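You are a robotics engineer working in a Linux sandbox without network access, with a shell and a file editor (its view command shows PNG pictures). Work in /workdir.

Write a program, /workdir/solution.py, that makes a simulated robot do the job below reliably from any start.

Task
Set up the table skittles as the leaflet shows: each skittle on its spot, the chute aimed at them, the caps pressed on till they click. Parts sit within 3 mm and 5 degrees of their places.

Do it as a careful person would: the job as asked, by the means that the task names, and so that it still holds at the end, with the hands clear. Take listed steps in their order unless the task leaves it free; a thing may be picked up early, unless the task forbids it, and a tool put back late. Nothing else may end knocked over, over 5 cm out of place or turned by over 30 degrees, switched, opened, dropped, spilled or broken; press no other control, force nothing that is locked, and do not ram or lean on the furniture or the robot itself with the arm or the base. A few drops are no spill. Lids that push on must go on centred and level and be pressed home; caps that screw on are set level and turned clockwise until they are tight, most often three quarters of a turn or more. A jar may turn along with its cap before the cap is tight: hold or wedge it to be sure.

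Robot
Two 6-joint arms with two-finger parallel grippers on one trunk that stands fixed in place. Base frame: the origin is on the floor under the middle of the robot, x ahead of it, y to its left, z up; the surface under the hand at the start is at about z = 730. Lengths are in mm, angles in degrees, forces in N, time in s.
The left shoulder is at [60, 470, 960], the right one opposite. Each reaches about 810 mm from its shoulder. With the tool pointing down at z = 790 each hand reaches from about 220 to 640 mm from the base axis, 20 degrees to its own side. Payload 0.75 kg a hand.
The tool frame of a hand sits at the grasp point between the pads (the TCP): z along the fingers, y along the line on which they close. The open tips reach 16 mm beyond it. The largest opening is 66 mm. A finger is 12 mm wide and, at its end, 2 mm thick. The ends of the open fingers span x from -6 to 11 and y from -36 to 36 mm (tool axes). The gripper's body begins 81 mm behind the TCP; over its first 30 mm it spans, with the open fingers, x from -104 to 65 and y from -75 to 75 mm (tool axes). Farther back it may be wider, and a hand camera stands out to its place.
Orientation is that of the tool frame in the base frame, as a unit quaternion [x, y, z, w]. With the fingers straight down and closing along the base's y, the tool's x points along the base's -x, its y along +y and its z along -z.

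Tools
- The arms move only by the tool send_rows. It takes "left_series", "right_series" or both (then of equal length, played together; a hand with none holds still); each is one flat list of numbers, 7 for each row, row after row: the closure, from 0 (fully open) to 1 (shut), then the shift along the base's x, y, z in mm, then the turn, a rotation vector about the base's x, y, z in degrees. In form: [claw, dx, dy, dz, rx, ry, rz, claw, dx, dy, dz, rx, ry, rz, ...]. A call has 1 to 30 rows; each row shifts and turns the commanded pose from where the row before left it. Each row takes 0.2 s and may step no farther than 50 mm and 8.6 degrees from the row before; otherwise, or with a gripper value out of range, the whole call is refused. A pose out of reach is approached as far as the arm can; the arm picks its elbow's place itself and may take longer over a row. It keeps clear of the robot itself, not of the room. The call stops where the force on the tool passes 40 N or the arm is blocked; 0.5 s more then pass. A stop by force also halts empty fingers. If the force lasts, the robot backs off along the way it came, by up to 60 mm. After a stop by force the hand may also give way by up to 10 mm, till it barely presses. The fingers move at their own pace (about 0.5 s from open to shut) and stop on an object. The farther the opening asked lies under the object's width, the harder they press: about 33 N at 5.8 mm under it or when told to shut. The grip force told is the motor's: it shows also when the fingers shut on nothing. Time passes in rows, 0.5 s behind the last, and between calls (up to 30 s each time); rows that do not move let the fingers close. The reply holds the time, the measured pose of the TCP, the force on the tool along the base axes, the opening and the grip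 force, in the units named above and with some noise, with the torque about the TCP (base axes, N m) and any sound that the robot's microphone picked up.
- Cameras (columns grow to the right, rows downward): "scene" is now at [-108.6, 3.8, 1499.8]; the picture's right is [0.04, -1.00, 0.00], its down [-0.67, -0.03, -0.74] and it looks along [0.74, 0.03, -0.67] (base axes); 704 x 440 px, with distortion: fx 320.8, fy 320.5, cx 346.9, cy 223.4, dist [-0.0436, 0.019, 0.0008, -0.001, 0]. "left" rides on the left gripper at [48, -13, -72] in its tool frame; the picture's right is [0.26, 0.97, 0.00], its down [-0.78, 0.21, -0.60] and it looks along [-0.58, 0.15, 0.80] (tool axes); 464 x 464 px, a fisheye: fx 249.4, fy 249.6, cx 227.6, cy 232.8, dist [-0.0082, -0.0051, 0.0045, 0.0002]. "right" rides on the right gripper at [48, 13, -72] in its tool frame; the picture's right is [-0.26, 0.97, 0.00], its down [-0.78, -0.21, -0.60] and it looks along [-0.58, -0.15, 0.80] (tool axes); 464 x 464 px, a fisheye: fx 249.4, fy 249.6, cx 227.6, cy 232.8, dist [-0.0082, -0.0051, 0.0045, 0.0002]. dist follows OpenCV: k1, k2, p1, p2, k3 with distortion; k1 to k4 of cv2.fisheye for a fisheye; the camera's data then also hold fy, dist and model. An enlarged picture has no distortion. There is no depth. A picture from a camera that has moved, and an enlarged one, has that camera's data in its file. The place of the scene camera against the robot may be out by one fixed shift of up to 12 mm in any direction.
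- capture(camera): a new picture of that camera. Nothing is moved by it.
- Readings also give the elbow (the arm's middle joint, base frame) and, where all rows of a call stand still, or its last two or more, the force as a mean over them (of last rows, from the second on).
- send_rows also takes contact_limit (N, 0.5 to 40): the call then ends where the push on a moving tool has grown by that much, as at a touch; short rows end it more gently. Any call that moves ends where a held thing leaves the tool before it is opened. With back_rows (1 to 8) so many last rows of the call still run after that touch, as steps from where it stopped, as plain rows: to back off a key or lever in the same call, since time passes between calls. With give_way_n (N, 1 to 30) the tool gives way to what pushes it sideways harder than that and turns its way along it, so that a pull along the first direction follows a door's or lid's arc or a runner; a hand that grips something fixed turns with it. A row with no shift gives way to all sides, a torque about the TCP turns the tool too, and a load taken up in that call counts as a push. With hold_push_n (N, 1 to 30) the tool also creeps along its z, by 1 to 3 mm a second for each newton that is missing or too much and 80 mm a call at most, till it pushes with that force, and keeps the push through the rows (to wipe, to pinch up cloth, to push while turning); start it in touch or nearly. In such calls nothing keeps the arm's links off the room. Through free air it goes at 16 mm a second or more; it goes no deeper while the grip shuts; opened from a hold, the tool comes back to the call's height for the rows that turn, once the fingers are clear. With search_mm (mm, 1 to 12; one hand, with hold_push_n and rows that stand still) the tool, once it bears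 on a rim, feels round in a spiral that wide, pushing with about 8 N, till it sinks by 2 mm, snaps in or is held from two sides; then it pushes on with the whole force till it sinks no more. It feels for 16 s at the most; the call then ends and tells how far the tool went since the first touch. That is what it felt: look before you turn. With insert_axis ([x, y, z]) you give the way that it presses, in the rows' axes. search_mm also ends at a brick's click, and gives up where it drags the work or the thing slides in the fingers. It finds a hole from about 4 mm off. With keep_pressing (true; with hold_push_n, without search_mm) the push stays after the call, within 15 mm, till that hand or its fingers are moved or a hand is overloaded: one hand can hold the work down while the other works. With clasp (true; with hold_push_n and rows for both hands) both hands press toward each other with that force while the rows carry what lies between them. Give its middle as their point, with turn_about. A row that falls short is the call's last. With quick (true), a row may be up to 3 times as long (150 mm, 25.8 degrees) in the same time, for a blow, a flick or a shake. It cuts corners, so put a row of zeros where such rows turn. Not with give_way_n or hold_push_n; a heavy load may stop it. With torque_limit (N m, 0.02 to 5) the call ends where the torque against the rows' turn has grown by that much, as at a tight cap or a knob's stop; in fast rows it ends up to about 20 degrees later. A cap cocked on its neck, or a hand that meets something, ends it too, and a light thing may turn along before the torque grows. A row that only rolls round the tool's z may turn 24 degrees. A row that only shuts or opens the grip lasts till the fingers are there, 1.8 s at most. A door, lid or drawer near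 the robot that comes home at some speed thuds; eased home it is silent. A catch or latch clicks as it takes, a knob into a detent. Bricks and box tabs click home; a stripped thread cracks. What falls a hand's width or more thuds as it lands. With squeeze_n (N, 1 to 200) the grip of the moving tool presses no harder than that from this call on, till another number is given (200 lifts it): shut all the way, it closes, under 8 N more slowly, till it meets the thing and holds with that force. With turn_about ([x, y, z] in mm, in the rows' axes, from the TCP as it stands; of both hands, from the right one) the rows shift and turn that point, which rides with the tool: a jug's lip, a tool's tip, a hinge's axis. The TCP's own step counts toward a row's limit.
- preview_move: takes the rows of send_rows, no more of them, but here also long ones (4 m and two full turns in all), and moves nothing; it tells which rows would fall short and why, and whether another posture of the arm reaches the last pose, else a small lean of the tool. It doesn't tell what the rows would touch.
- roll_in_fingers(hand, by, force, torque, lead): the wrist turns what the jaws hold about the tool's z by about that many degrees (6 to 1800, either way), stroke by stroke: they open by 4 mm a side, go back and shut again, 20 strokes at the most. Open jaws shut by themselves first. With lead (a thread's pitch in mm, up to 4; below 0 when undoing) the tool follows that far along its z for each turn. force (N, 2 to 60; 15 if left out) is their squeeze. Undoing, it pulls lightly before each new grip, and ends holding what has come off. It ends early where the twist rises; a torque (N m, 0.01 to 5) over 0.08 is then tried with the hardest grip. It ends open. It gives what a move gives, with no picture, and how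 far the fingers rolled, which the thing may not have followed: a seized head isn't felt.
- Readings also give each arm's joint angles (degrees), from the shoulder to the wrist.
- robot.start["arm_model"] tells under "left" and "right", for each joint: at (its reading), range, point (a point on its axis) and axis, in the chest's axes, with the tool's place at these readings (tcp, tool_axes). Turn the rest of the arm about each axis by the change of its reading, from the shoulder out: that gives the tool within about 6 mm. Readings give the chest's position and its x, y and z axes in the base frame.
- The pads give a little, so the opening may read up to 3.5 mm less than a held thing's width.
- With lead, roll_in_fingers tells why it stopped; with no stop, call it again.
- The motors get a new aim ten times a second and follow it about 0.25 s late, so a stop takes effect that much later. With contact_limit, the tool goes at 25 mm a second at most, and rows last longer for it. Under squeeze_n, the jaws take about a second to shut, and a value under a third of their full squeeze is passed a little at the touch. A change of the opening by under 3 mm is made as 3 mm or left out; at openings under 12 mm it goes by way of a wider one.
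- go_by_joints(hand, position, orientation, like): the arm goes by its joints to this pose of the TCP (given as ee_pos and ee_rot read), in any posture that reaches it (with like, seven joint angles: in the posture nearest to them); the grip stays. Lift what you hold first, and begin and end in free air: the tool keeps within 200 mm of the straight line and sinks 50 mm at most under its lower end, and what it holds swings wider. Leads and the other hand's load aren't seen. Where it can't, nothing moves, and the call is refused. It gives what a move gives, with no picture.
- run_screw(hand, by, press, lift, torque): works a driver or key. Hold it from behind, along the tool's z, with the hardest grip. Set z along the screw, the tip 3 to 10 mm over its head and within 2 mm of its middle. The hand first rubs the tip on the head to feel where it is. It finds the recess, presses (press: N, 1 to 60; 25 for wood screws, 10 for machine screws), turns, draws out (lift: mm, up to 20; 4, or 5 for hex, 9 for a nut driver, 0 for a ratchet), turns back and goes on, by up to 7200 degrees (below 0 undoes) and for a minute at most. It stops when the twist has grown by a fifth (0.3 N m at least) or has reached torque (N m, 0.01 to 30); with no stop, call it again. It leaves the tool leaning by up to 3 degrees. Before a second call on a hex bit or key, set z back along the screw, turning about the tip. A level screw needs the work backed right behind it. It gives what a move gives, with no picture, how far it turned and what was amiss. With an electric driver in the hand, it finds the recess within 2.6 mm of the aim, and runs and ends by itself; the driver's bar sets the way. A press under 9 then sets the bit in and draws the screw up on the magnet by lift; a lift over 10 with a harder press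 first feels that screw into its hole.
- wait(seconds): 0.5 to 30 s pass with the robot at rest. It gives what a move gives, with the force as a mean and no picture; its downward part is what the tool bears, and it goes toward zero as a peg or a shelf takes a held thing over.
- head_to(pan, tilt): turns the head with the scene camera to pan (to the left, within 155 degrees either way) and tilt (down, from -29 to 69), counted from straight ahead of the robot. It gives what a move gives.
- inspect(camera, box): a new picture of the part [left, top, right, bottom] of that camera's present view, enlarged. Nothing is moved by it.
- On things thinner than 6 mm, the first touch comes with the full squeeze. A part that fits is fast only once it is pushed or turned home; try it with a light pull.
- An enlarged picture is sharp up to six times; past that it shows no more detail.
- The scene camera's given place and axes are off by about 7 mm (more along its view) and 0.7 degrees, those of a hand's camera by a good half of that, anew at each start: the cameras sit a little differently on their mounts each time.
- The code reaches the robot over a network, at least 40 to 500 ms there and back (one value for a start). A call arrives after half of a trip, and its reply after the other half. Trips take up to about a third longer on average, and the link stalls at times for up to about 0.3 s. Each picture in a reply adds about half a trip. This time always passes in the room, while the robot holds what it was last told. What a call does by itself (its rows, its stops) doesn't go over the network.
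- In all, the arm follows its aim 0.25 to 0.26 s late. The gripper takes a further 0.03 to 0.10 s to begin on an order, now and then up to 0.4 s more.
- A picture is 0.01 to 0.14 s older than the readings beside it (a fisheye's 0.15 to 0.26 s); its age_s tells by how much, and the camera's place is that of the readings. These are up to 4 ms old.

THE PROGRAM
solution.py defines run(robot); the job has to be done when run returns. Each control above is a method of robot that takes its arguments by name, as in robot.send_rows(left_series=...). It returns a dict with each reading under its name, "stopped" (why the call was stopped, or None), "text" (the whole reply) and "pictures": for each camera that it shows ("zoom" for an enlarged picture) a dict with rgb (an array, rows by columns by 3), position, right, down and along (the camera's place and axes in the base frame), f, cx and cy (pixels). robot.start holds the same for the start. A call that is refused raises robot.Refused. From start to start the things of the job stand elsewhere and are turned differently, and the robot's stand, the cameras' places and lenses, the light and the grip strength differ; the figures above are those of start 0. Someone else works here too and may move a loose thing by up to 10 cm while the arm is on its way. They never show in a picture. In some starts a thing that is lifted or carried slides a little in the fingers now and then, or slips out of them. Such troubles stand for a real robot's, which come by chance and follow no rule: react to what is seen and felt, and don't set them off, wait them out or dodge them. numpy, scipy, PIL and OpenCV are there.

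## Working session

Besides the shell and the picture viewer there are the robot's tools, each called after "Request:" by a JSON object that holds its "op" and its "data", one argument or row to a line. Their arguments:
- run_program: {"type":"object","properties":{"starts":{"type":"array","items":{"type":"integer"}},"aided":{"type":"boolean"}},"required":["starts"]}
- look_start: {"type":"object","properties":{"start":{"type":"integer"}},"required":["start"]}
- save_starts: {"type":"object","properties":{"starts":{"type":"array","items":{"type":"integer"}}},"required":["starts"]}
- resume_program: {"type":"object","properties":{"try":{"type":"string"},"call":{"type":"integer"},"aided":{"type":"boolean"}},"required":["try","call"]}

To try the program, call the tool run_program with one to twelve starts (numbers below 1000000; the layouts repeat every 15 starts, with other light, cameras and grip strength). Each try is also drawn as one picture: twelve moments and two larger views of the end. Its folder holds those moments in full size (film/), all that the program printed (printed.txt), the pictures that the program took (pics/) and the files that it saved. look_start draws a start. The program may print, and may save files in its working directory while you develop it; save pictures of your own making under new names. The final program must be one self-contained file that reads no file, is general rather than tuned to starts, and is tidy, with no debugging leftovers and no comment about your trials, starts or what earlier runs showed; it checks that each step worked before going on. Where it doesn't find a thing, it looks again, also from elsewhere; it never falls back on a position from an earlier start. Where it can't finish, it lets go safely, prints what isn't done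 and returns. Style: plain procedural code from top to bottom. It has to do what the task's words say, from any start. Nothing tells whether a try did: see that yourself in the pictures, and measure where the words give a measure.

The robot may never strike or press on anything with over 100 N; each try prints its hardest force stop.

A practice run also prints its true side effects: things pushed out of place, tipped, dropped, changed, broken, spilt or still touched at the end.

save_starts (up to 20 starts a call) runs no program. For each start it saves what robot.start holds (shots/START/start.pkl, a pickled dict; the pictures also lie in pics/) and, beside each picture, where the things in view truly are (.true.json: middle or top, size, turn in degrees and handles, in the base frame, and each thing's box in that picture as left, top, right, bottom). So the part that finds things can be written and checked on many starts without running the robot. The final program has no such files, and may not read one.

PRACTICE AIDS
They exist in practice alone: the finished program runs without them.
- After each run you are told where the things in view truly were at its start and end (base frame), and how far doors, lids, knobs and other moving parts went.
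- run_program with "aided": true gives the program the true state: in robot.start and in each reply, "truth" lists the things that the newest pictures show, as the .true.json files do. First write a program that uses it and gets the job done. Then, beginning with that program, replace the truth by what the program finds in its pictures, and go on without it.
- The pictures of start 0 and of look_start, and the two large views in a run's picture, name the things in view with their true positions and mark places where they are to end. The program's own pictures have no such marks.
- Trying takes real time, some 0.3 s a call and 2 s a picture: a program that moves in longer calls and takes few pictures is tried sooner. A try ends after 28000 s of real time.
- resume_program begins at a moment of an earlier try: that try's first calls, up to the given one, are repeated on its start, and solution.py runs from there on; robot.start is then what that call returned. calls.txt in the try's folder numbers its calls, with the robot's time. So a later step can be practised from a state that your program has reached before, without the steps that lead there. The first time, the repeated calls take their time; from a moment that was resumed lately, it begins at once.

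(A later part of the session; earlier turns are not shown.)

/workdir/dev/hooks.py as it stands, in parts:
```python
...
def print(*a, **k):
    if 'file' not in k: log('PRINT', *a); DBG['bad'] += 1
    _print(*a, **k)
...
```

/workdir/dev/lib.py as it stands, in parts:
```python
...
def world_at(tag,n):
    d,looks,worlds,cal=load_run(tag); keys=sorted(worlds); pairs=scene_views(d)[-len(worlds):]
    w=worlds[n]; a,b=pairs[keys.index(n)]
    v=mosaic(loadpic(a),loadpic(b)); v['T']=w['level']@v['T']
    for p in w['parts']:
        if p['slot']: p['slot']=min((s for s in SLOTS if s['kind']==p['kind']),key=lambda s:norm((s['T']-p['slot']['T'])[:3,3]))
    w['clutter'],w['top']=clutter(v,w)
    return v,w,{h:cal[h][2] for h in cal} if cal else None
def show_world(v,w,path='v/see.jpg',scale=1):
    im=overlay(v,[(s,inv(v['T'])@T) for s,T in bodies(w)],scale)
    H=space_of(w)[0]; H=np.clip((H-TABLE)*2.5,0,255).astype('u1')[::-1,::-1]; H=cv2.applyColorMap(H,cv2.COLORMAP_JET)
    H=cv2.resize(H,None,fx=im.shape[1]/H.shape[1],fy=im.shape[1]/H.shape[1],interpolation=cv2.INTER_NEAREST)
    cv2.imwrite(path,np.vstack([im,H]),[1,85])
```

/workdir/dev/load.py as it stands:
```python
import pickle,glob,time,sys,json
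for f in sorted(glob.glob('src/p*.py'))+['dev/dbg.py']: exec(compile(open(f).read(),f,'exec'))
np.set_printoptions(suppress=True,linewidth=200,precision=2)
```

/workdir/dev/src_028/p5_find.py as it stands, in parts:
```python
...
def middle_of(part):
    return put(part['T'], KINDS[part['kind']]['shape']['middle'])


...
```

```bash
cd /workdir && cat src/p5_find.py src/p7_survey.py
```

```text
# ---------------------------------------------------------------- finding the things

ROWS, COLUMNS, CORNER = 180, 340, np.array([180.0, -680.0])
PLACES = lattice(CORNER[0] + 4 * np.arange(ROWS), CORNER[1] + 4 * np.arange(COLUMNS), [TABLE])
STANDING = (4, 4, 0.7, 0.4, 0.4, 4)


def mosaic(left, right):
    """Joins two enlarged pictures that lie side by side."""
    scale = left['f'] / right['f']
    shift = (left['cx'] - scale * right['cx'], left['cy'] - scale * right['cy'])
    rows, columns = left['rgb'].shape[:2]
    size = (int(shift[0] + scale * columns), rows)
    rgb = cv2.warpAffine(right['rgb'], np.c_[np.eye(2) * scale, shift], size, borderMode=cv2.BORDER_REPLICATE)
    seam = int(shift[0] + columns) // 2
    rgb[:, :seam] = left['rgb'][:, :seam]
    return {**left, 'rgb': rgb}


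def bodies(world, but=None):
    return [(BOARD, world['board'])] + [(KINDS[part['kind']]['shape'], part['T'])
                                        for part in world['parts'] if part is not but]


def new_part(kind, T, slot=None):
    """A known part. It is `hidden` if only a hand's camera has seen it, and `fast` once it has clicked home."""
    return {'kind': kind, 'T': T, 'slot': slot, 'hidden': False, 'fast': False}


def middle_of(part):
    return put(part['T'], KINDS[part['kind']]['shape']['middle'])


def refute(world, part):
    """Forgets a part. It then takes a better fit to find one like it in that place."""
    world['parts'] = [other for other in world['parts'] if other is not part]
    world['refuted'].append((part['kind'], middle_of(part)))


def fallen(part):
    return part['kind'] != 'ball' and lean(part['T']) > 0.3


def over_board(world, points):
    return (abs(put(inv(world['board']), points)[..., :2]) < BOARD['high'][:2]).all(-1)


def ground_under(world, point):
    return np.array([*point[:2], DECK if over_board(world, point) else TABLE])


def has_colour(view, points, colour):
    P = put(inv(view['T']), points)
    return in_view(view, P) & (likeness(sample(view['rgb'], pixels(view, P)), colour, view['model'] == 'fisheye') > 0.4)


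def cells(points):
    """Groups of points that lie near each other."""
    keys = points[:, 0] // 90 * 100 + points[:, 1] // 90
    return [points[keys == key] for key in np.unique(keys)]


def best_board(view, diamonds, sigmas, turns):
    """The board's best fit, given guesses for the pose of its diamond."""
    fits = []
    for guess in diamonds:
        T = fit(view, DIAMOND, guess, sigmas, [], 10)['T']
        for turn in turns:
            fits.append(fit(view, BOARD, T @ frame(R=rot(2, turn)) @ frame(-SPOTS[0]), sigmas, [], 8))
    return max(fits, key=lambda found: found['count'], default=None)


def search_board(view):
    spots = PLACES + (DECK - TABLE) * UP
    spots = spots[has_colour(view, spots, COLOUR['red'])]
    around = np.mean([has_colour(view, spots + 20 * d, COLOUR['green']) for d in ring(6)], 0)
    guesses = []
    for group in cells(spots[around > 0.4]):
        for yaw in np.arange(0, 90, 4) * DEG:
            poses = frame(group, rot(2, yaw))
            scores = sweep(view, DIAMOND, poses, 3)
            guesses.append((scores.max(), poses[scores.argmax()]))
    guesses = [T for _, T in sorted(guesses, key=lambda guess: -guess[0])[:2]]
    return best_board(view, guesses, (10, 10, 10, 1, 1, 5), np.arange(4) * np.pi / 2)


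def candidates(view, world, kind, rest, places, taken):
    """Poses at which a part of this kind may rest, the likeliest first."""
    shape = KINDS[kind]['shape']
    middles = places + 0.7 * put(rest, shape['middle'])
    free = sample(taken, pixels(view, put(inv(view['T']), middles))) == 0
    places = places[free & has_colour(view, middles, shape['colour'])]
    if KINDS[kind]['round'] and abs(rest[2, 2]) > 0.99:
        yaws = [0]
    else:
        yaws = np.arange(0, np.pi if len(KINDS[kind]['turns']) == 2 else 2 * np.pi, 5 / shape['radius'])
    guesses = []
    for group in cells(places):
        for yaw in yaws:
            poses = frame(group, rot(2, yaw)) @ rest
            scores = sweep(view, shape, poses, 2.2, taken)
            guesses += zip(scores[scores > 0.33], poses[scores > 0.33])
    return [T for _, T in sorted(guesses, key=lambda guess: -guess[0])]


def inner_points(shape, T, scales):
    return put(T, np.vstack([corners.mean(0) + s * (corners - corners.mean(0)) for corners in shape['corners'] for s in scales]))


def shows_colour(view, shape, T, others):
    """Whether what is in sight of a part at T has the part's colour."""
    to_camera, points = inv(view['T']), inner_points(shape, T, (0.5, 0.75))
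    P = put(to_camera, points)
    seen = in_view(view, P) & ~blocked(P, [(other, to_camera @ pose) for other, pose in others], 0.5)
    return has_colour(view, points[seen], shape['colour']).sum() >= 0.25 * seen.sum()


def overlaps(others, shape, T):
    """Whether a part at T would lie inside one of the other bodies."""
    points = inner_points(shape, T, (0.1, 0.35, 0.6, 0.8))
    return any(((put(inv(pose), points) @ planes[:, :3].T + planes[:, 3]).max(1) < 0).any()
               for other, pose in others for planes in other['solids'])


def lies_loose(view, world, shape, T):
    """Whether the table or known things show around the foot of a part at T."""
    seen_at = inv(view['T']) @ T
    P, out = across(outline(shape, seen_at), seen_at)
    uv = pixels(view, P + 4 * out)[np.argsort(put(view['T'], P)[:, 2])]
    uv = uv[sample(silhouettes(view, [(shape, T)]), uv) == 0]
    uv = uv[:len(uv) // 2 + 1]
    known = sample(silhouettes(view, bodies(world)), uv) > 0
    return np.sum(known | (likeness(sample(view['rgb'], uv), COLOUR['table']) > 0.3)) > 0.8 * len(uv)


def missing(world, kind):
    return KINDS[kind]['count'] - sum(part['kind'] == kind for part in world['parts'])


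def search_parts(view, world, kind, rest, places, screens, least):
    """Adds the parts of this kind that rest so at these places and show at least that share of their outline."""
    shape, tried = KINDS[kind]['shape'], []
    nudges = frame(lattice(np.arange(-24.0, 25, 2), [0], [0]))
    for T in candidates(view, world, kind, rest, places, silhouettes(view, [*bodies(world)[1:], *screens])):
        middle, others = put(T, shape['middle']), [*bodies(world), *screens]
        if not missing(world, kind) or len(tried) > 30:
            break
        if any(norm(middle - other) < 0.3 * shape['radius'] + 4 for other in tried) or overlaps(others, shape, T):
            continue
        tried.append(middle)
        found = fit(view, shape, T, STANDING, others, 6)
        if not KINDS[kind]['round']:
            poses = found['T'] @ nudges
            found = fit(view, shape, poses[sweep(view, shape, poses, 1.5).argmax()], STANDING, others, 5)
        doubts = sum(name == kind and norm(middle - place) < 10 for name, place in world['refuted'])
        doubts += kind == 'pale skittle' and over_board(world, middle)  # the wood's marks may look like one
        if found['share'] < least + 0.12 * doubts - 0.18 * (kind == 'cap') or found['sight'] < 0.35:
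            continue
        if overlaps(others, shape, found['T']) or not shows_colour(view, shape, found['T'], others):
            continue
        if not KINDS[kind]['round'] or lies_loose(view, world, shape, found['T']):
            world['parts'].append(new_part(kind, found['T']))


def search_missing(view, world, region, passes, screens=()):
    """Seeks the missing parts, on the table before on the board. A pass is a way to rest and the least share."""
    aboard = over_board(world, region)
    for way, least in passes:
        for places in (region[~aboard], region[aboard] + (DECK - TABLE) * UP):
            known = None
            while known != len(world['parts']) and len(places):
                known = len(world['parts'])
                for kind, about in KINDS.items():
                    if way < len(about['rests']) and missing(world, kind):
                        search_parts(view, world, kind, about['rests'][way], places, screens, least)


def search_close(view, world, fingers, middle):
    """Seeks the missing parts around a point with a hand's camera, whose word then counts over the scene camera's."""
    known, refuted = len(world['parts']), world['refuted']
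    world['refuted'] = []
    passes = [(way, least) for least in (0.9, 0.8) for way in range(4)]
    search_missing(view, world, PLACES[norm((PLACES - middle)[:, :2]) < 170], passes, [fingers])
    world['refuted'] = refuted
    for part in world['parts'][known:]:
        part['hidden'] = True


def square(size):
    return np.ones((size, size), np.uint8)


def clutter(view, world):
    """How high unknown things may stand at each place, and where the table's top lies."""
    rgb = cv2.GaussianBlur(view['rgb'], (0, 0), 1.2)
    table = (likeness(rgb, COLOUR['table']) > 0.3).astype(np.uint8)
    _, labels, sizes, _ = cv2.connectedComponentsWithStats(cv2.erode(table, square(9)))
    widest = (labels == 1 + sizes[1:, 4].argmax()).astype(np.uint8)
    top = cv2.fillConvexPoly(np.zeros_like(table), cv2.convexHull(cv2.findNonZero(widest)), 1)
    known = cv2.dilate(silhouettes(view, bodies(world)), square(9))
    unknown = cv2.morphologyEx((1 - table) * (1 - known), cv2.MORPH_OPEN, square(4))
    unknown = cv2.morphologyEx(unknown, cv2.MORPH_CLOSE, square(5))
    labels = cv2.connectedComponents(unknown)[1]
    white = np.bincount(labels.ravel(), likeness(rgb, COLOUR['white']).ravel() > 0.3)
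    paper = ((white > 0.4 * np.bincount(labels.ravel())) & (white > 2000))[labels] * unknown

    feet = pixels(view, put(inv(view['T']), PLACES))
    standing = np.flatnonzero(sample(unknown * top, feet))
    heights = np.zeros(len(PLACES), np.float32)
    for height in range(5, 300, 5):
        heights[standing] = height
        uv = pixels(view, put(inv(view['T']), PLACES[standing] + height * UP))
        standing = standing[sample(unknown, np.maximum(uv, 0)) > 0]
    heights, leans_back = heights.reshape(ROWS, -1), sample(paper, feet).reshape(ROWS, -1) > 0
    for i in range(1, ROWS):
        heights[i] = np.where(leans_back[i], np.minimum(heights[i], heights[i - 1] + 11), heights[i])
    return heights, sample(top, feet).reshape(ROWS, -1)


# ---------------------------------------------------------------- surveying and calibrating

def scene_view(robot, world):
    view = mosaic(*[view_of(robot.inspect(camera='scene', box=box)['pictures']['zoom'], world['gains'])
                    for box in world['boxes']])
    return {**view, 'T': world['level'] @ view['T']}


def levelled(board):
    return frame((*board[:2, 3], DECK), rot(2, heading(board)))


def new_world(robot):
    """Turns the head to the table and finds the board, whose top then serves as the level."""
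    for tilt in (48, 44, 52):
        robot.head_to(pan=0, tilt=tilt)
        view = view_of(robot.capture(camera='scene')['pictures']['scene'])
        uv = pixels(view, put(inv(view['T']), [(200, 540, TABLE), (200, -600, TABLE), (840, 0, TABLE + 70)]))
        (left, bottom), (right, _), (_, top) = np.clip(uv, 0, np.array(view['rgb'].shape[1::-1]) - 1).astype(int).tolist()
        middle = (left + right) // 2
        plinth = pixels(view, put(inv(view['T']), lattice(range(100, 181, 10), range(-300, 301, 10), [PLINTH[1]])))
        world = {'boxes': ([left, top, middle + 4, bottom], [middle - 4, top, right, bottom]),
                 'gains': balance(sample(view['rgb'], plinth), (0.01, 0, 0)),
                 'level': np.eye(4), 'parts': [], 'refuted': [], 'tries': [], 'lost': None, 'variety': 0.0}
        found = search_board(scene_view(robot, world))
        if found and found['share'] > 0.6:
            return {**world, 'board': levelled(found['T']), 'level': levelled(found['T']) @ inv(found['T'])}
    raise Trouble('the board was not found')


def settled(world, kind, T):
    """The resting pose that is nearest to a fitted one."""
    about = KINDS[kind]
    middle = put(T, about['shape']['middle'])
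    alike = T @ about['turns']
    nearness = alike[:, 2, :3] @ np.array(about['rests'])[:, 2, :3].T
    turn, way = np.unravel_index(nearness.argmax(), nearness.shape)
    T, rest = alike[turn], about['rests'][way]
    axis = 0 if abs(rest[2, 0]) < 0.5 else 2
    yaw = np.arctan2(T[1, axis], T[0, axis]) - np.arctan2(rest[1, axis], rest[0, axis])
    return frame(ground_under(world, middle), rot(2, yaw)) @ rest


def astray(kind, A, B):
    """How far a part's marks at the pose A lie to the side of those at B, and how far above."""
    gaps = put(A, KINDS[kind]['marks']) - put(B, KINDS[kind]['marks'])
    return norm(gaps[:, :2]).max(), gaps[:, 2].max()


def occupant(world, slot):
    return next((part for part in world['parts'] if part['slot'] is slot), None)


def seats(world, kind):
    """The slots whose pins or rings centre a part of this kind, each with the poses that it can have there."""
    turns = KINDS[kind]['turns'][:1 if KINDS[kind]['round'] else 2]
    slots = [slot for slot in SLOTS if slot['kind'] == kind and 'skittle' not in kind]
    return [(slot, world['board'] @ slot['T'] @ turn) for slot in slots for turn in turns]


def search_seats(view, world):
    """Adds the missing parts that sit in their slots."""
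    for kind, about in KINDS.items():
        for slot, T in seats(world, kind):
            if id(slot) in world['tries'] and missing(world, kind) and not occupant(world, slot):
                found = fit(view, about['shape'], T, (1, 1, 0.5, 0.3, 0.3, 1), bodies(world), 3)
                if (found['share'] > 0.72 and astray(kind, found['T'], T)[0] < 2.6
                        and shows_colour(view, about['shape'], T, bodies(world))):
                    world['parts'].append(new_part(kind, found['T'], slot))


def survey(robot, world):
    """Follows the board and the known parts in the scene camera, and seeks the others."""
    view = scene_view(robot, world)
    found = fit(view, BOARD, world['board'], STANDING, bodies(world)[1:], 8)
    if found['share'] < 0.62:
        found = max(found, search_board(view) or found, key=lambda choice: choice['share'])
    board = levelled(found['T'])
    for part in world['parts']:
        if over_board(world, middle_of(part)):
            part['T'] = board @ inv(world['board']) @ part['T']
    world['board'], kept = board, []
    for part in world['parts']:
        found = fit(view, KINDS[part['kind']]['shape'], part['T'], STANDING, bodies(world, part), 5)
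        stays = part['slot'] and found['share'] > 0.4 and astray(part['kind'], found['T'], part['T'])[0] < 3
        if stays or found['sight'] < 0.3 or part['hidden'] or part['fast']:
            kept.append(part)
        elif found['share'] > 0.65 and not any(astray(part['kind'], found['T'], T)[0] < 3 and abs(T - found['T'])[2, 3] < 3
                                               for _, T in seats(world, part['kind'])):
            part.update(T=settled(world, part['kind'], found['T']), slot=None)
            kept.append(part)
    world['parts'] = kept
    search_seats(view, world)
    search_missing(view, world, PLACES, ((0, 0.88), (0, 0.74), (1, 0.74), (2, 0.74), (3, 0.74)))
    world['clutter'], world['top'] = clutter(view, world)


def viewpoints(arm, world, space, aim, scatter):
    """Tool poses well clear of all things, from which the hand's camera looks at about this point."""
    rng, count = np.random.default_rng(0), 3000
    azimuth, tilt, roll = rng.uniform((-np.pi, 0, -np.pi), (np.pi, 0.75, np.pi), (count, 3)).T
    R = rot(2, azimuth) @ rot(1, tilt) @ DOWN @ rot(2, roll)
    back = arm['mount'][:3, 3] + np.outer(rng.uniform(220, 420, count), arm['mount'][:3, 2])
    poses = frame(aim + rng.uniform(-1, 1, (count, 1)) * scatter - (R @ back[..., None])[..., 0], R)
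    q, p = joints_for(arm, poses), poses[:, :3, 3]
    poses = poses[reachable(arm, q) & (q[:, 1] > -12 * DEG) & (q[:, 2] > 45 * DEG) & (q[:, 4] > 25 * DEG) & (abs(q[:, 5]) < 160 * DEG)
                  & (p[:, 2] > TABLE + 155) & (p[:, 2] < TABLE + 240) & (p[:, 0] > 240) & (abs(p[:, 1]) < 400)]
    skin = put(poses, hand_points(66)[::3])
    return poses[(skin[..., 2] - 40 > widened(space[3], 36)[cell_of(skin)]).all(1)]


def sight_board(view, world, fingers, wide):
    """The board as a hand's camera sees it. A wide search turns the camera about till the diamond fits."""
    guess, sigmas = world['board'], (10, 10, 10, 3, 3, 3)
    if wide:
        swings = np.arange(-15, 15, 0.6) * DEG
        turns = Rotation.from_rotvec(lattice(swings, swings, np.arange(-9, 10, 3) * DEG)).as_matrix()
        poses = view['T'] @ frame(R=turns) @ inv(view['T']) @ guess @ frame(SPOTS[0])
        guess = best_board(view, [poses[sweep(view, DIAMOND, poses, 3).argmax()]], sigmas, [0])['T']
    others = [(shape, guess @ inv(world['board']) @ T) for shape, T in bodies(world)[1:]]
    return fit(view, BOARD, guess, sigmas, [*others, fingers], 12, view['T'][:3, 3])


def fit_arm(arm, sightings, board):
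    """Sets the errors of the arm's foot, joints and tool so that all sightings show the board in one place."""
    sigmas = np.r_[15, 15, 4, np.array([0.7, 0.7, 1.5, 4, 4, 4, 4, 4, 4]) * DEG, 1.5, 1.5, 1.5, np.full(3, 0.7 * DEG)]
    centre = frame(board[:3, 3])

    def errors(x):
        arm.update(base=centre @ twist((x * sigmas)[:6]) @ inv(centre), offsets=(x * sigmas)[6:12], tool=twist((x * sigmas)[12:]))
        return np.concatenate([x] + [weight @ untwist(inv(tool_pose(arm, q) @ arm['mount'] @ seen) @ board)
                                     for q, seen, weight in sightings])

    errors(least_squares(errors, np.zeros(18), loss='soft_l1', f_scale=2.5).x)


def calibrate(robot, arm, world):
    """Looks at the board from poses that differ in all joints, to learn where the hand truly is."""
    space, sightings, visited = space_of(world), [], [arm['q']]
    while len(sightings) < 10 and len(visited) < 18:
        wide = len(sightings) < 3
        aim, scatter = put(world['board'], SPOTS[0] * wide), world['board'][:3, 0] * 170 * (not wide)
        poses = viewpoints(arm, world, space, aim, scatter)
        gaps = norm((joints_for(arm, poses)[:, None] - visited) * [2, 2, 1.5, 1, 1, 0.5]).min(1)
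        travel(robot, arm, poses[gaps.argmax() if sightings else norm(poses[:, :3, 3] - aim).argmin()], space)
        view, fingers = look(robot, arm)
        visited.append(arm['q'])
        see_fingers(view, arm)
        found = sight_board(view, world, fingers, wide)
        if found['share'] > 0.55 and found['count'] > 70:
            seen = inv(view['T']) @ found['T']
            doubt = np.linalg.inv(found['info']) + spread((0.6, 0.6, 0.6, 0.15, 0.15, 0.15), inv(seen))
            sightings.append((arm['q'], seen, np.linalg.cholesky(np.linalg.inv(doubt)).T))
            fit_arm(arm, sightings, world['board'])
    if len(sightings) < 6:
        raise Trouble(f"the {arm['hand']} hand's camera does not find the board")


def park(robot, arm, world):
    """Takes the arm out of the scene camera's way."""
    q = backward(arm['hand'], PARKING[arm['hand']])
    if abs(arm['goal'] - q).max() > 6 * DEG:
        glide(robot, arm, [*route(arm, tool_pose(arm, q), space_of(world))[0], q])
        anchor(robot, arm)


def look_around(robot, arms, world, kind):
    """Seeks the parts that the scene camera misses with the hands' cameras."""
    for hand, arm in arms.items():
        space = space_of(world)
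        for aim in lattice([330, 500, 670], SIDE[hand] * np.array([60, 250, 440]), [TABLE]):
            poses = viewpoints(arm, world, space, aim, np.zeros(3))
            if len(poses) and missing(world, kind):
                travel(robot, arm, poses[(poses @ arm['mount'])[:, 2, 2].argmin()], space)
                view, fingers = look(robot, arm)
                search_close(view, world, fingers, aim)
        park(robot, arm, world)
```

```bash
cd /workdir && ls runs | tail -8; cat dev/show.sh; cat dev/hooks.py; cat runs/028_start155/printed.txt
```

```text
028_start146
028_start147
028_start148
028_start149
028_start150
028_start152
028_start153
028_start155
#!/bin/sh
awk -v a=$2 -v b=$3 '$1>=a && $1<=b' runs/$1/log.txt | sed -E 's/ +/ /g; s/pale skittle/ps/; s/^ //; s/\[ /[/g; s/ \]/]/g' | cut -c1-${4:-130}


import os, pickle, time
np.set_printoptions(suppress=True, linewidth=200, precision=1)
DBG = dict(bad=0, n=0, t=0, view=None, items=[], log=open('log.txt', 'w'), state=[], tag='')
def log(*a): print('%4d %5.0f' % (DBG['n'], DBG['t']), *a, file=DBG['log'], flush=True)
def shape_name(s):
    return next((k for k, a in KINDS.items() if a['shape'] is s), 'board' if s is BOARD else 'other')
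def flush_view():
    if DBG['view'] is not None and DBG['items']:
        v = DBG['view']; DBG['state'].append((DBG['vn'], v['T'], DBG['items']))
    DBG['view'] = None; DBG['items'] = []
class Spy:
    def __init__(s, robot): s.robot = robot; s.start = robot.start; s.Refused = robot.Refused
    def __getattr__(s, name):
        def call(**kw):
            if DBG['bad'] > 36: raise SystemExit('too many troubles')
            r = getattr(s.robot, name)(**kw); DBG['n'] += 1; DBG['t'] = r.get('time_s', DBG['t']); DBG['reply'] = r
            if r.get('truth'): DBG['truth'] = r['truth']
            extra = [l for l in r['text'].split('\n') if not l.startswith(('time_s', 'left_', 'right_', 'chest', 'head', 'left joints', 'right joints', 'stops so far'))]
            if name == 'send_rows' and (extra or r['stopped']): log('   TEXT', extra, r['stopped'])
            return r
        return call
def wrap(name, before=None, after=None):
    f = globals()[name]
    def g(*a, **k):
        if before: before(*a, **k)
        r = f(*a, **k)
        if after: after(r, *a, **k)
        return r
    globals()[name] = g
def _look(r, robot, arm): flush_view(); DBG['view'] = r[0]; DBG['vn'] = DBG['n']; DBG['items'] = [('fingers', arm['opening'], inv(r[0]['T']) @ r[1][1])]
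wrap('look', after=_look)
def _scene(r, robot, world): flush_view()
wrap('scene_view', after=_scene)
def _track(r, view, shape, T0, prior, others, reach):
    if DBG['view'] is not None and not DBG.get('mute'):
        d = put(r['T'], shape['middle']) - put(T0, shape['middle']); R = view['T'][:3, :3]
        a = R @ r['T'][:3, :3] @ untwist(inv(T0) @ r['T'])[3:] / DEG
        DBG['items'].append((shape_name(shape), T0, r['T']))
        log('   fit', shape_name(shape), 'share %.2f sight %.2f n %.0f' % (r['share'], r['sight'], r['count']), R @ d, a)
wrap('track', after=_track)
wrap('search_missing', lambda *a: DBG.update(mute=True), lambda *a: DBG.update(mute=False))
def _lower(r, robot, arm, T, height, *a, **k):
    A = tool_pose(arm, arm['q'])
    log('   lower %.0f' % height, 'miss', A[:3, 3] - T[:3, 3], 'rot %.1f' % (norm(untwist(inv(A) @ T)[3:]) / DEG), 'F', arm['force'])
wrap('lower', after=_lower)
wrap('set_fingers', after=lambda r, robot, arm, o: log('   fingers', o, arm['opening'], 'F', arm['force']))
def _pick(robot, world, part, leg):
    T = leg['start']; DBG['hold'] = leg['hold']
    log('PICK', part['kind'], leg['arm']['hand'], middle_of(part), 'hold', leg['hold'][:3, 3], 'tilt %.0f tip %.0f' % (np.arccos(-T[2, 2]) / DEG, np.arcsin(T[2, 1]) / DEG), 'q', (joints_for(leg['arm'], T) / DEG).round(), '->', leg['to'][:3, 3], leg['arrives'])
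wrap('pick', _pick)
def _load(r, view, fingers, arm):
    P = frame((PAD, 0, 8)); d = untwist(inv(P) @ arm['load']['held'] @ DBG['hold'] @ P); log('   in hand', d[:3], d[3:] / DEG, 'open', arm['opening'])
wrap('see_load', after=_load)
def _placed(r, robot, arm, world, part, to, slot, space):
    log('PLACED', part['kind'], (inv(world['board']) @ part['T'])[:3, 3] - slot['T'][:3, 3], 'yaw %.1f' % (untwist(inv(to) @ part['T'])[5] / DEG))
wrap('put_in', lambda robot, arm, world, part, to, *a: log('PUT q', (joints_for(arm, to @ inv(arm['load']['held'])) / DEG).round()), _placed)
wrap('set_down', lambda *a: log('SET'))
wrap('release', lambda robot, arm, to: log('   release', np.array(astray(arm['load']['kind'], load_pose(arm), to)), 'F', arm['force']))
def _bear(r, robot, arm, T, push):
    A = tool_pose(arm, arm['q']); log('   bear', push, 'miss', A[:3, 3] - T[:3, 3], 'at', arm['load'] and load_pose(arm)[:3, 3] - DBG['aim'][:3, 3], 'F', arm['force'])
DBG['aim'] = np.eye(4)
wrap('bear', after=_bear)
wrap('thread', lambda robot, arm, world, part, to, aim, entry: DBG.update(aim=aim))
wrap('press_home', lambda robot, arm, T: (DBG.update(aim=T), log('POKE')))
wrap('see_place', after=lambda r, robot, arm, *a: log('   seen', (load_pose(arm) - r)[:3, 3]))
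wrap('sink', after=lambda r, robot, arm, to, h: log('   sink', np.array(load_astray(arm, to))))
wrap('see_fingers', lambda *a: DBG.update(mute=True), lambda *a: DBG.update(mute=False))
wrap('low_route', after=lambda r, arm, *a: log('   route', r and (len(r[0]), round(r[1]), np.percentile((tool_pose(arm, np.array(r[0])) @ arm['load']['held'])[:, 2, 3] - TABLE, [0, 25, 50, 75, 100]))))
wrap('look_around', lambda *a: log('LOOKAROUND'))
def _fit_arm(r, arm, sightings, board):
    e = np.array([untwist(inv(frame(tool_pose(arm, q)[:3, 3])) @ tool_pose(arm, q) @ arm['mount'] @ s @ inv(board) @ frame(tool_pose(arm, q)[:3, 3])) for q, s, w in sightings])
    DBG.setdefault('cal', {})[arm['hand']] = (sightings, board, {k: v for k, v in arm.items()})
    if len(sightings) in (6, 10): log('CAL', arm['hand'], arm['offsets'] / DEG, 'base', put(arm['base'], board[:3, 3]) - board[:3, 3], untwist(arm['base'])[3:] / DEG, 'tool', arm['tool'][:3, 3], 'res', norm(e[:, :3]), (norm(e[:, 3:]) / DEG).round(2).max())
wrap('fit_arm', after=_fit_arm)
def _survey(r, robot, world):
    log('SURVEY', world['board'][:2, 3], '%.1f' % (heading(world['board']) / DEG), 'missing', [k for k in KINDS if missing(world, k)], 'fallen', [p['kind'] for p in world['parts'] if lean(p['T']) > 0.3 and p['kind'] != 'ball'], 'filled', sum(bool(p['slot']) for p in world['parts']))
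    DBG['state'].append((DBG['n'], 'world', pickle.dumps({**world, 'clutter': None, 'top': None})))
wrap('survey', after=_survey)
_print = print
def print(*a, **k):
    if 'file' not in k: log('PRINT', *a); DBG['bad'] += 1
    _print(*a, **k)
_run = run
def run(robot):
    try: _run(Spy(robot))
    finally:
        flush_view(); pickle.dump((DBG['state'], DBG.get('cal')), open('state.pkl', 'wb'))
(practice drop of the rail)
the cap does not click
(practice drop of the cap)
(practice drop of the back board)
(practice drop of the chute)
(practice drop of the chute)
the red skittle does not sit in its place
the pale skittle does not sit in its place
the pale skittle does not sit in its place
the pale skittle does not sit in its place
the pale skittle does not sit in its place
the pale skittle does not sit in its place
(practice drop of the ball)
not done: pale skittle, ball
```

```bash
cd /workdir && grep -nE "PICK|PLACED|PRINT|SURVEY|DROP|SET|LOOKAROUND" runs/028_start155/log.txt | sed -E 's/^[0-9]+: *//; s/ +/ /g; s/pale skittle/ps/g; s/\[ /[/g; s/ \]/]/g; s/hold \[[^]]*\]//; s/q \[[^]]*\]//' | awk '/skittle|ps/ {f=1} f' | tail -110 | cut -c1-130
```

```text
548 1240 PLACED ps [-0.4 0.1 0.] yaw -0.0
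553 1252 SURVEY [396.8 -96.4] 90.4 missing [] fallen [] filled 9
553 1252 PICK ps left [630.2 99.9 766.]  tilt 25 tip 0  -> [424.6 -8.9 748.] True
576 1299 PLACED ps [0.4 -0.9 0.] yaw -0.0
581 1311 SURVEY [396.8 -96.4] 90.4 missing [] fallen [] filled 10
581 1311 PICK red skittle left [532. 260.9 766.]  tilt 8 tip 0  -> [396.1 19.2 748.] True
601 1354 PRINT the red skittle does not sit in its place
606 1366 SURVEY [396.8 -96.3] 90.4 missing [] fallen [] filled 10
606 1366 PICK red skittle left [395.3 20.9 784.]  tilt 8 tip -0  -> [396.1 19.3 748.] True
629 1409 PLACED red skittle [0.4 -0.3 0.] yaw -0.0
634 1421 SURVEY [396.8 -96.4] 90.4 missing [] fallen [] filled 11
634 1421 PICK ps left [498.3 213.7 766.]  tilt 8 tip 0  -> [424.2 47.7 748.] True
665 1474 PRINT the ps does not sit in its place
670 1486 SURVEY [396.8 -96.4] 90.4 missing [] fallen [] filled 11
670 1486 PICK ps left [422.8 49.7 784.]  tilt 25 tip 0  -> [424.2 47.7 748.] True
692 1525 PLACED ps [-0.3 -0.1 0.] yaw -0.0
697 1537 SURVEY [396.8 -96.4] 90.4 missing [] fallen [] filled 12
697 1537 PICK ps left [433.7 248. 766.]  tilt 8 tip 0  -> [367.9 -9.3 748.] True
738 1611 PRINT the ps does not sit in its place
743 1622 SURVEY [396.8 -96.3] 90.4 missing [] fallen [] filled 12
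743 1622 PICK ps right [368.8 -5.5 784.]  tilt 8 tip 0  -> [368. -9.2 748.] True
780 1688 PRINT the ps does not sit in its place
785 1700 SURVEY [396.8 -96.3] 90.4 missing [] fallen [] filled 12
785 1700 PICK ps right [366.6 -10.5 784.]  tilt 8 tip 0  -> [368. -9.2 748.] True
805 1739 PRINT the ps does not sit in its place
810 1751 SURVEY [396.8 -96.3] 90.4 missing [] fallen [] filled 12
810 1751 PICK ps right [365.4 -9.7 784.]  tilt 0 tip 0  -> [368. -9.2 748.] True
850 1826 PLACED ps [0.6 0.5 0.] yaw -0.0
855 1838 SURVEY [396.8 -96.3] 90.4 missing [] fallen [] filled 13
855 1838 PICK ps left [643.3 170.3 766.]  tilt 25 tip 0  -> [396.5 -37.3 748.] True
881 1899 PLACED ps [0.6 0.1 0.] yaw -0.0
886 1912 SURVEY [396.8 -96.3] 90.4 missing [] fallen [] filled 14
886 1912 PICK ps left [304.7 275.2 766.]  tilt 8 tip 0  -> [339.5 18.9 748.] True
905 1950 PLACED ps [1.1 0.6 0.] yaw 0.0
910 1962 SURVEY [396.8 -96.3] 90.4 missing [] fallen [] filled 15
910 1962 PICK ps left [501.5 354.3 766.]  tilt 8 tip 0  -> [367.6 47.4 748.] True
939 2014 PRINT the ps does not sit in its place
944 2026 SURVEY [396.8 -96.3] 90.4 missing [] fallen [] filled 15
944 2026 PICK ps left [367.4 49.2 784.]  tilt 8 tip -0  -> [367.6 47.4 748.] True
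963 2061 PLACED ps [0.2 -0.8 0.] yaw -0.0
968 2073 SURVEY [396.8 -96.3] 90.4 missing [] fallen [] filled 16
968 2073 PICK ps left [486.5 420.4 766.]  tilt 8 tip 0  -> [395.7 75.9 748.] True
998 2137 PLACED ps [0.6 1.1 0.] yaw 0.0
1003 2148 SURVEY [396.8 -96.3] 90.4 missing [] fallen [] filled 17
1003 2148 PICK ball right [487.2 -399.5 743.8]  tilt 8 tip 2  -> [459.2 -166.2 750.4] True
1013 2172 DROP ball [474.1 -203.9 43.]
1015 2174 PRINT (practice drop of the ball)
1020 2186 SURVEY [396.8 -96.3] 90.4 missing ['ball'] fallen [] filled 17
1020 2186 LOOKAROUND
1033 2227 PICK ball right [695.5 -339.5 743.8]  tilt 17 tip 10  -> [459.2 -166.2 750.4] True
1059 2281 PLACED ball [0.4 0.3 0.] yaw 0.0
1064 2290 SURVEY [396.8 -96.4] 90.4 missing [] fallen [] filled 18
1064 2290 PICK ps right [338.8 20. 784.]  tilt 8 tip -0  -> [265. -165. 730.] False
1073 2311 SET
1085 2340 SURVEY [396.8 -96.4] 90.4 missing [] fallen [] filled 17
1085 2340 PICK ps right [266. -165.2 766.]  tilt 8 tip 0  -> [339.4 18.9 748.] True
1109 2386 PLACED ps [-0.4 -0.1 0.] yaw -0.0
1114 2398 SURVEY [396.8 -96.4] 90.4 missing [] fallen [] filled 18
1114 2398 PICK ps right [339.5 18.5 784.]  tilt 0 tip 0  -> [265. -180. 730.] False
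1123 2418 SET
1135 2446 SURVEY [396.7 -96.4] 90.4 missing [] fallen [] filled 17
1135 2446 PICK ps right [265.4 -179.7 766.]  tilt 8 tip 0  -> [339.4 18.8 748.] True
1158 2494 PLACED ps [-0.2 1.3 0.] yaw -0.0
1163 2506 SURVEY [396.8 -96.4] 90.4 missing [] fallen [] filled 18
1163 2506 PICK ps right [338.1 18.7 784.]  tilt 0 tip 0  -> [265. -180. 730.] False
1172 2526 SET
1184 2554 SURVEY [396.8 -96.4] 90.4 missing [] fallen [] filled 17
1184 2554 PICK ps right [265.6 -180.4 766.]  tilt 8 tip 0  -> [339.4 18.8 748.] True
1204 2598 PLACED ps [-0.2 -0.3 0.] yaw -0.0
1209 2609 SURVEY [396.8 -96.4] 90.4 missing [] fallen [] filled 18
1209 2609 PICK ps right [339.7 18.7 784.]  tilt 17 tip 0  -> [265. -180. 730.] False
1218 2629 SET
1231 2659 SURVEY [396.8 -96.4] 90.4 missing [] fallen [] filled 17
1231 2659 PICK ps right [264.9 -180.1 766.]  tilt 17 tip 0  -> [339.4 18.9 748.] True
1250 2697 PLACED ps [0.4 0.7 0.] yaw -0.0
1255 2708 SURVEY [396.8 -96.3] 90.4 missing [] fallen [] filled 18
1255 2708 PICK ps right [338.7 19.3 784.]  tilt 0 tip 0  -> [265. -165. 730.] False
1264 2729 SET
1276 2756 SURVEY [396.8 -96.4] 90.4 missing [] fallen [] filled 17
1276 2756 PICK ps right [264.5 -163.8 766.]  tilt 8 tip 0  -> [339.4 18.9 748.] True
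1296 2800 PLACED ps [0.4 0.7 0.1] yaw -0.0
1301 2810 SURVEY [396.8 -96.4] 90.4 missing [] fallen [] filled 18
1301 2810 PICK ps right [338.8 19.3 784.1]  tilt 17 tip 0  -> [265. -165. 730.] False
1310 2831 SET
1323 2861 SURVEY [396.8 -96.4] 90.4 missing [] fallen [] filled 17
1323 2861 PICK ps right [266.1 -166.1 766.]  tilt 8 tip 0  -> [339.4 18.9 748.] True
1345 2903 PLACED ps [-0.3 0.1 0.] yaw 0.0
1350 2915 SURVEY [396.8 -96.4] 90.4 missing [] fallen [] filled 18
1350 2915 PICK ps right [339.3 18.6 784.]  tilt 0 tip 0  -> [265. -180. 730.] False
1359 2935 SET
1371 2963 SURVEY [396.8 -96.4] 90.4 missing [] fallen [] filled 17
1371 2963 PICK ps right [264.8 -179.7 766.]  tilt 17 tip 0  -> [339.4 18.9 748.] True
1399 3020 PLACED ps [-0.3 -0.4 0.] yaw 0.0
1404 3032 SURVEY [396.8 -96.4] 90.4 missing [] fallen [] filled 18
1404 3032 PICK ps right [339.8 18.6 784.]  tilt 8 tip 0  -> [265. -165. 730.] False
1413 3052 SET
1426 3082 SURVEY [396.8 -96.4] 90.4 missing [] fallen [] filled 17
1426 3082 PICK ps right [267.2 -165.3 766.]  tilt 0 tip 0  -> [339.5 18.9 748.] True
1454 3134 PLACED ps [-0.8 1.2 0.] yaw 0.0
1459 3145 SURVEY [396.8 -96.4] 90.4 missing [] fallen [] filled 18
1459 3145 PICK ps right [338.2 18. 784.]  tilt 8 tip 0  -> [265. -180. 730.] False
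1469 3168 SET
1482 3197 SURVEY [396.8 -96.4] 90.4 missing [] fallen [] filled 17
1482 3197 PICK ps right [264.8 -179.9 766.]  tilt 0 tip 0  -> [339.4 18.9 748.] True
1511 3253 PLACED ps [-0.2 0.3 0.] yaw -0.0
1516 3264 SURVEY [396.8 -96.4] 90.4 missing [] fallen [] filled 18
1516 3264 PICK ps right [339.1 18.7 784.]  tilt 25 tip -0  -> [265. -180. 730.] False
1525 3285 SET
1537 3310 SURVEY [396.8 -96.4] 90.4 missing [] fallen [] filled 17
1537 3310 PRINT not done: ps, ball
```

```bash
cd /workdir && cat dev/lib.py; cat dev/wv.py
```

```text
exec(open('dev/load.py').read())
def run_dir(tag): return sorted(glob.glob('runs/'+tag+'*'))[0] if not tag.startswith('runs') else tag
def load_run(tag):
    d=run_dir(tag); st,cal=pickle.load(open(d+'/state.pkl','rb'))
    pics=[p[:-4] for p in sorted(glob.glob(d+'/pics/*.png'),key=lambda p:int(p.split('/')[-1].split('_')[0])) if p.endswith(('left.png','right.png')) and not p.split('/')[-1].startswith('000')]
    looks=[s for s in st if not isinstance(s[1],str)]
    pics=pics[len(pics)-len(looks):] if len(pics)>len(looks) else pics
    return d,{s[0]:(p,s[1],s[2]) for p,s in zip(pics,looks)},{s[0]:pickle.loads(s[2]) for s in st if isinstance(s[1],str)},cal
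def shape_of(n): return BOARD if n=='board' else KINDS[n]['shape']
def scene_views(d):
    z=sorted(glob.glob(d+'/pics/*_zoom.png'),key=lambda p:int(p.split('/')[-1].split('_')[0]))
    return [(a[:-4],b[:-4]) for a,b in zip(z[::2],z[1::2])]
def world_at(tag,n):
    d,looks,worlds,cal=load_run(tag); keys=sorted(worlds); pairs=scene_views(d)[-len(worlds):]
    w=worlds[n]; a,b=pairs[keys.index(n)]
    v=mosaic(loadpic(a),loadpic(b)); v['T']=w['level']@v['T']
    for p in w['parts']:
        if p['slot']: p['slot']=min((s for s in SLOTS if s['kind']==p['kind']),key=lambda s:norm((s['T']-p['slot']['T'])[:3,3]))
    w['clutter'],w['top']=clutter(v,w)
    return v,w,{h:cal[h][2] for h in cal} if cal else None
def show_world(v,w,path='v/see.jpg',scale=1):
    im=overlay(v,[(s,inv(v['T'])@T) for s,T in bodies(w)],scale)
    H=space_of(w)[0]; H=np.clip((H-TABLE)*2.5,0,255).astype('u1')[::-1,::-1]; H=cv2.applyColorMap(H,cv2.COLORMAP_JET)
    H=cv2.resize(H,None,fx=im.shape[1]/H.shape[1],fy=im.shape[1]/H.shape[1],interpolation=cv2.INTER_NEAREST)
    cv2.imwrite(path,np.vstack([im,H]),[1,85])
# a run's world at a survey, with its scene view and arms:  v,w,arms = world_at(tag,n)
exec(open('dev/t26.py').read().split("if __name__=='__main__'")[0])
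def world_at(tag,n):
    d,looks,worlds,cal=load_run(tag); keys=sorted(worlds); pairs=scene_views(d)[-len(worlds):]
    w=worlds[n]; a,b=pairs[keys.index(n)]
    v=mosaic(loadpic(a),loadpic(b)); v['T']=w['level']@v['T']
    for p in w['parts']:
        if p['slot']: p['slot']=min((s for s in SLOTS if s['kind']==p['kind']),key=lambda s:norm((s['T']-p['slot']['T'])[:3,3]))
    w['clutter'],w['top']=clutter(v,w)
    return v,w,{h:cal[h][2] for h in cal} if cal else None
def show_world(v,w,path='v/see.jpg',scale=1):
    im=overlay(v,[(s,inv(v['T'])@T) for s,T in bodies(w)],scale)
    H=space_of(w)[0]; H=np.clip((H-TABLE)*2.5,0,255).astype('u1')[::-1,::-1]; H=cv2.applyColorMap(H,cv2.COLORMAP_JET)
    H=cv2.resize(H,None,fx=im.shape[1]/H.shape[1],fy=im.shape[1]/H.shape[1],interpolation=cv2.INTER_NEAREST)
    cv2.imwrite(path,np.vstack([im,H]),[1,85])
if __name__=='__main__':
    v,w,arms=world_at(sys.argv[1],int(sys.argv[2])); show_world(v,w)
```

```bash
cd /workdir && export OMP_NUM_THREADS=1 OPENBLAS_NUM_THREADS=1 && cat > dev/t80.py <<'EOF'
exec(open('dev/lib.py').read())
for n in (1003,1020,1064):
    v,w,arms=world_at('028_start155',n)
    print(n,[(middle_of(p).round(),p['hidden'],bool(p['slot'])) for p in w['parts'] if p['kind']=='ball'])
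show_world(v,w)
EOF
python dev/t80.py
```

```text
1003 [(array([ 487., -399.,  744.]), False, False), (array([ 695., -340.,  744.]), False, False)]
1020 [(array([ 695., -339.,  744.]), False, False)]
1064 [(array([ 459., -166.,  764.]), False, True), (array([347.,  -1., 762.]), True, False)]
```

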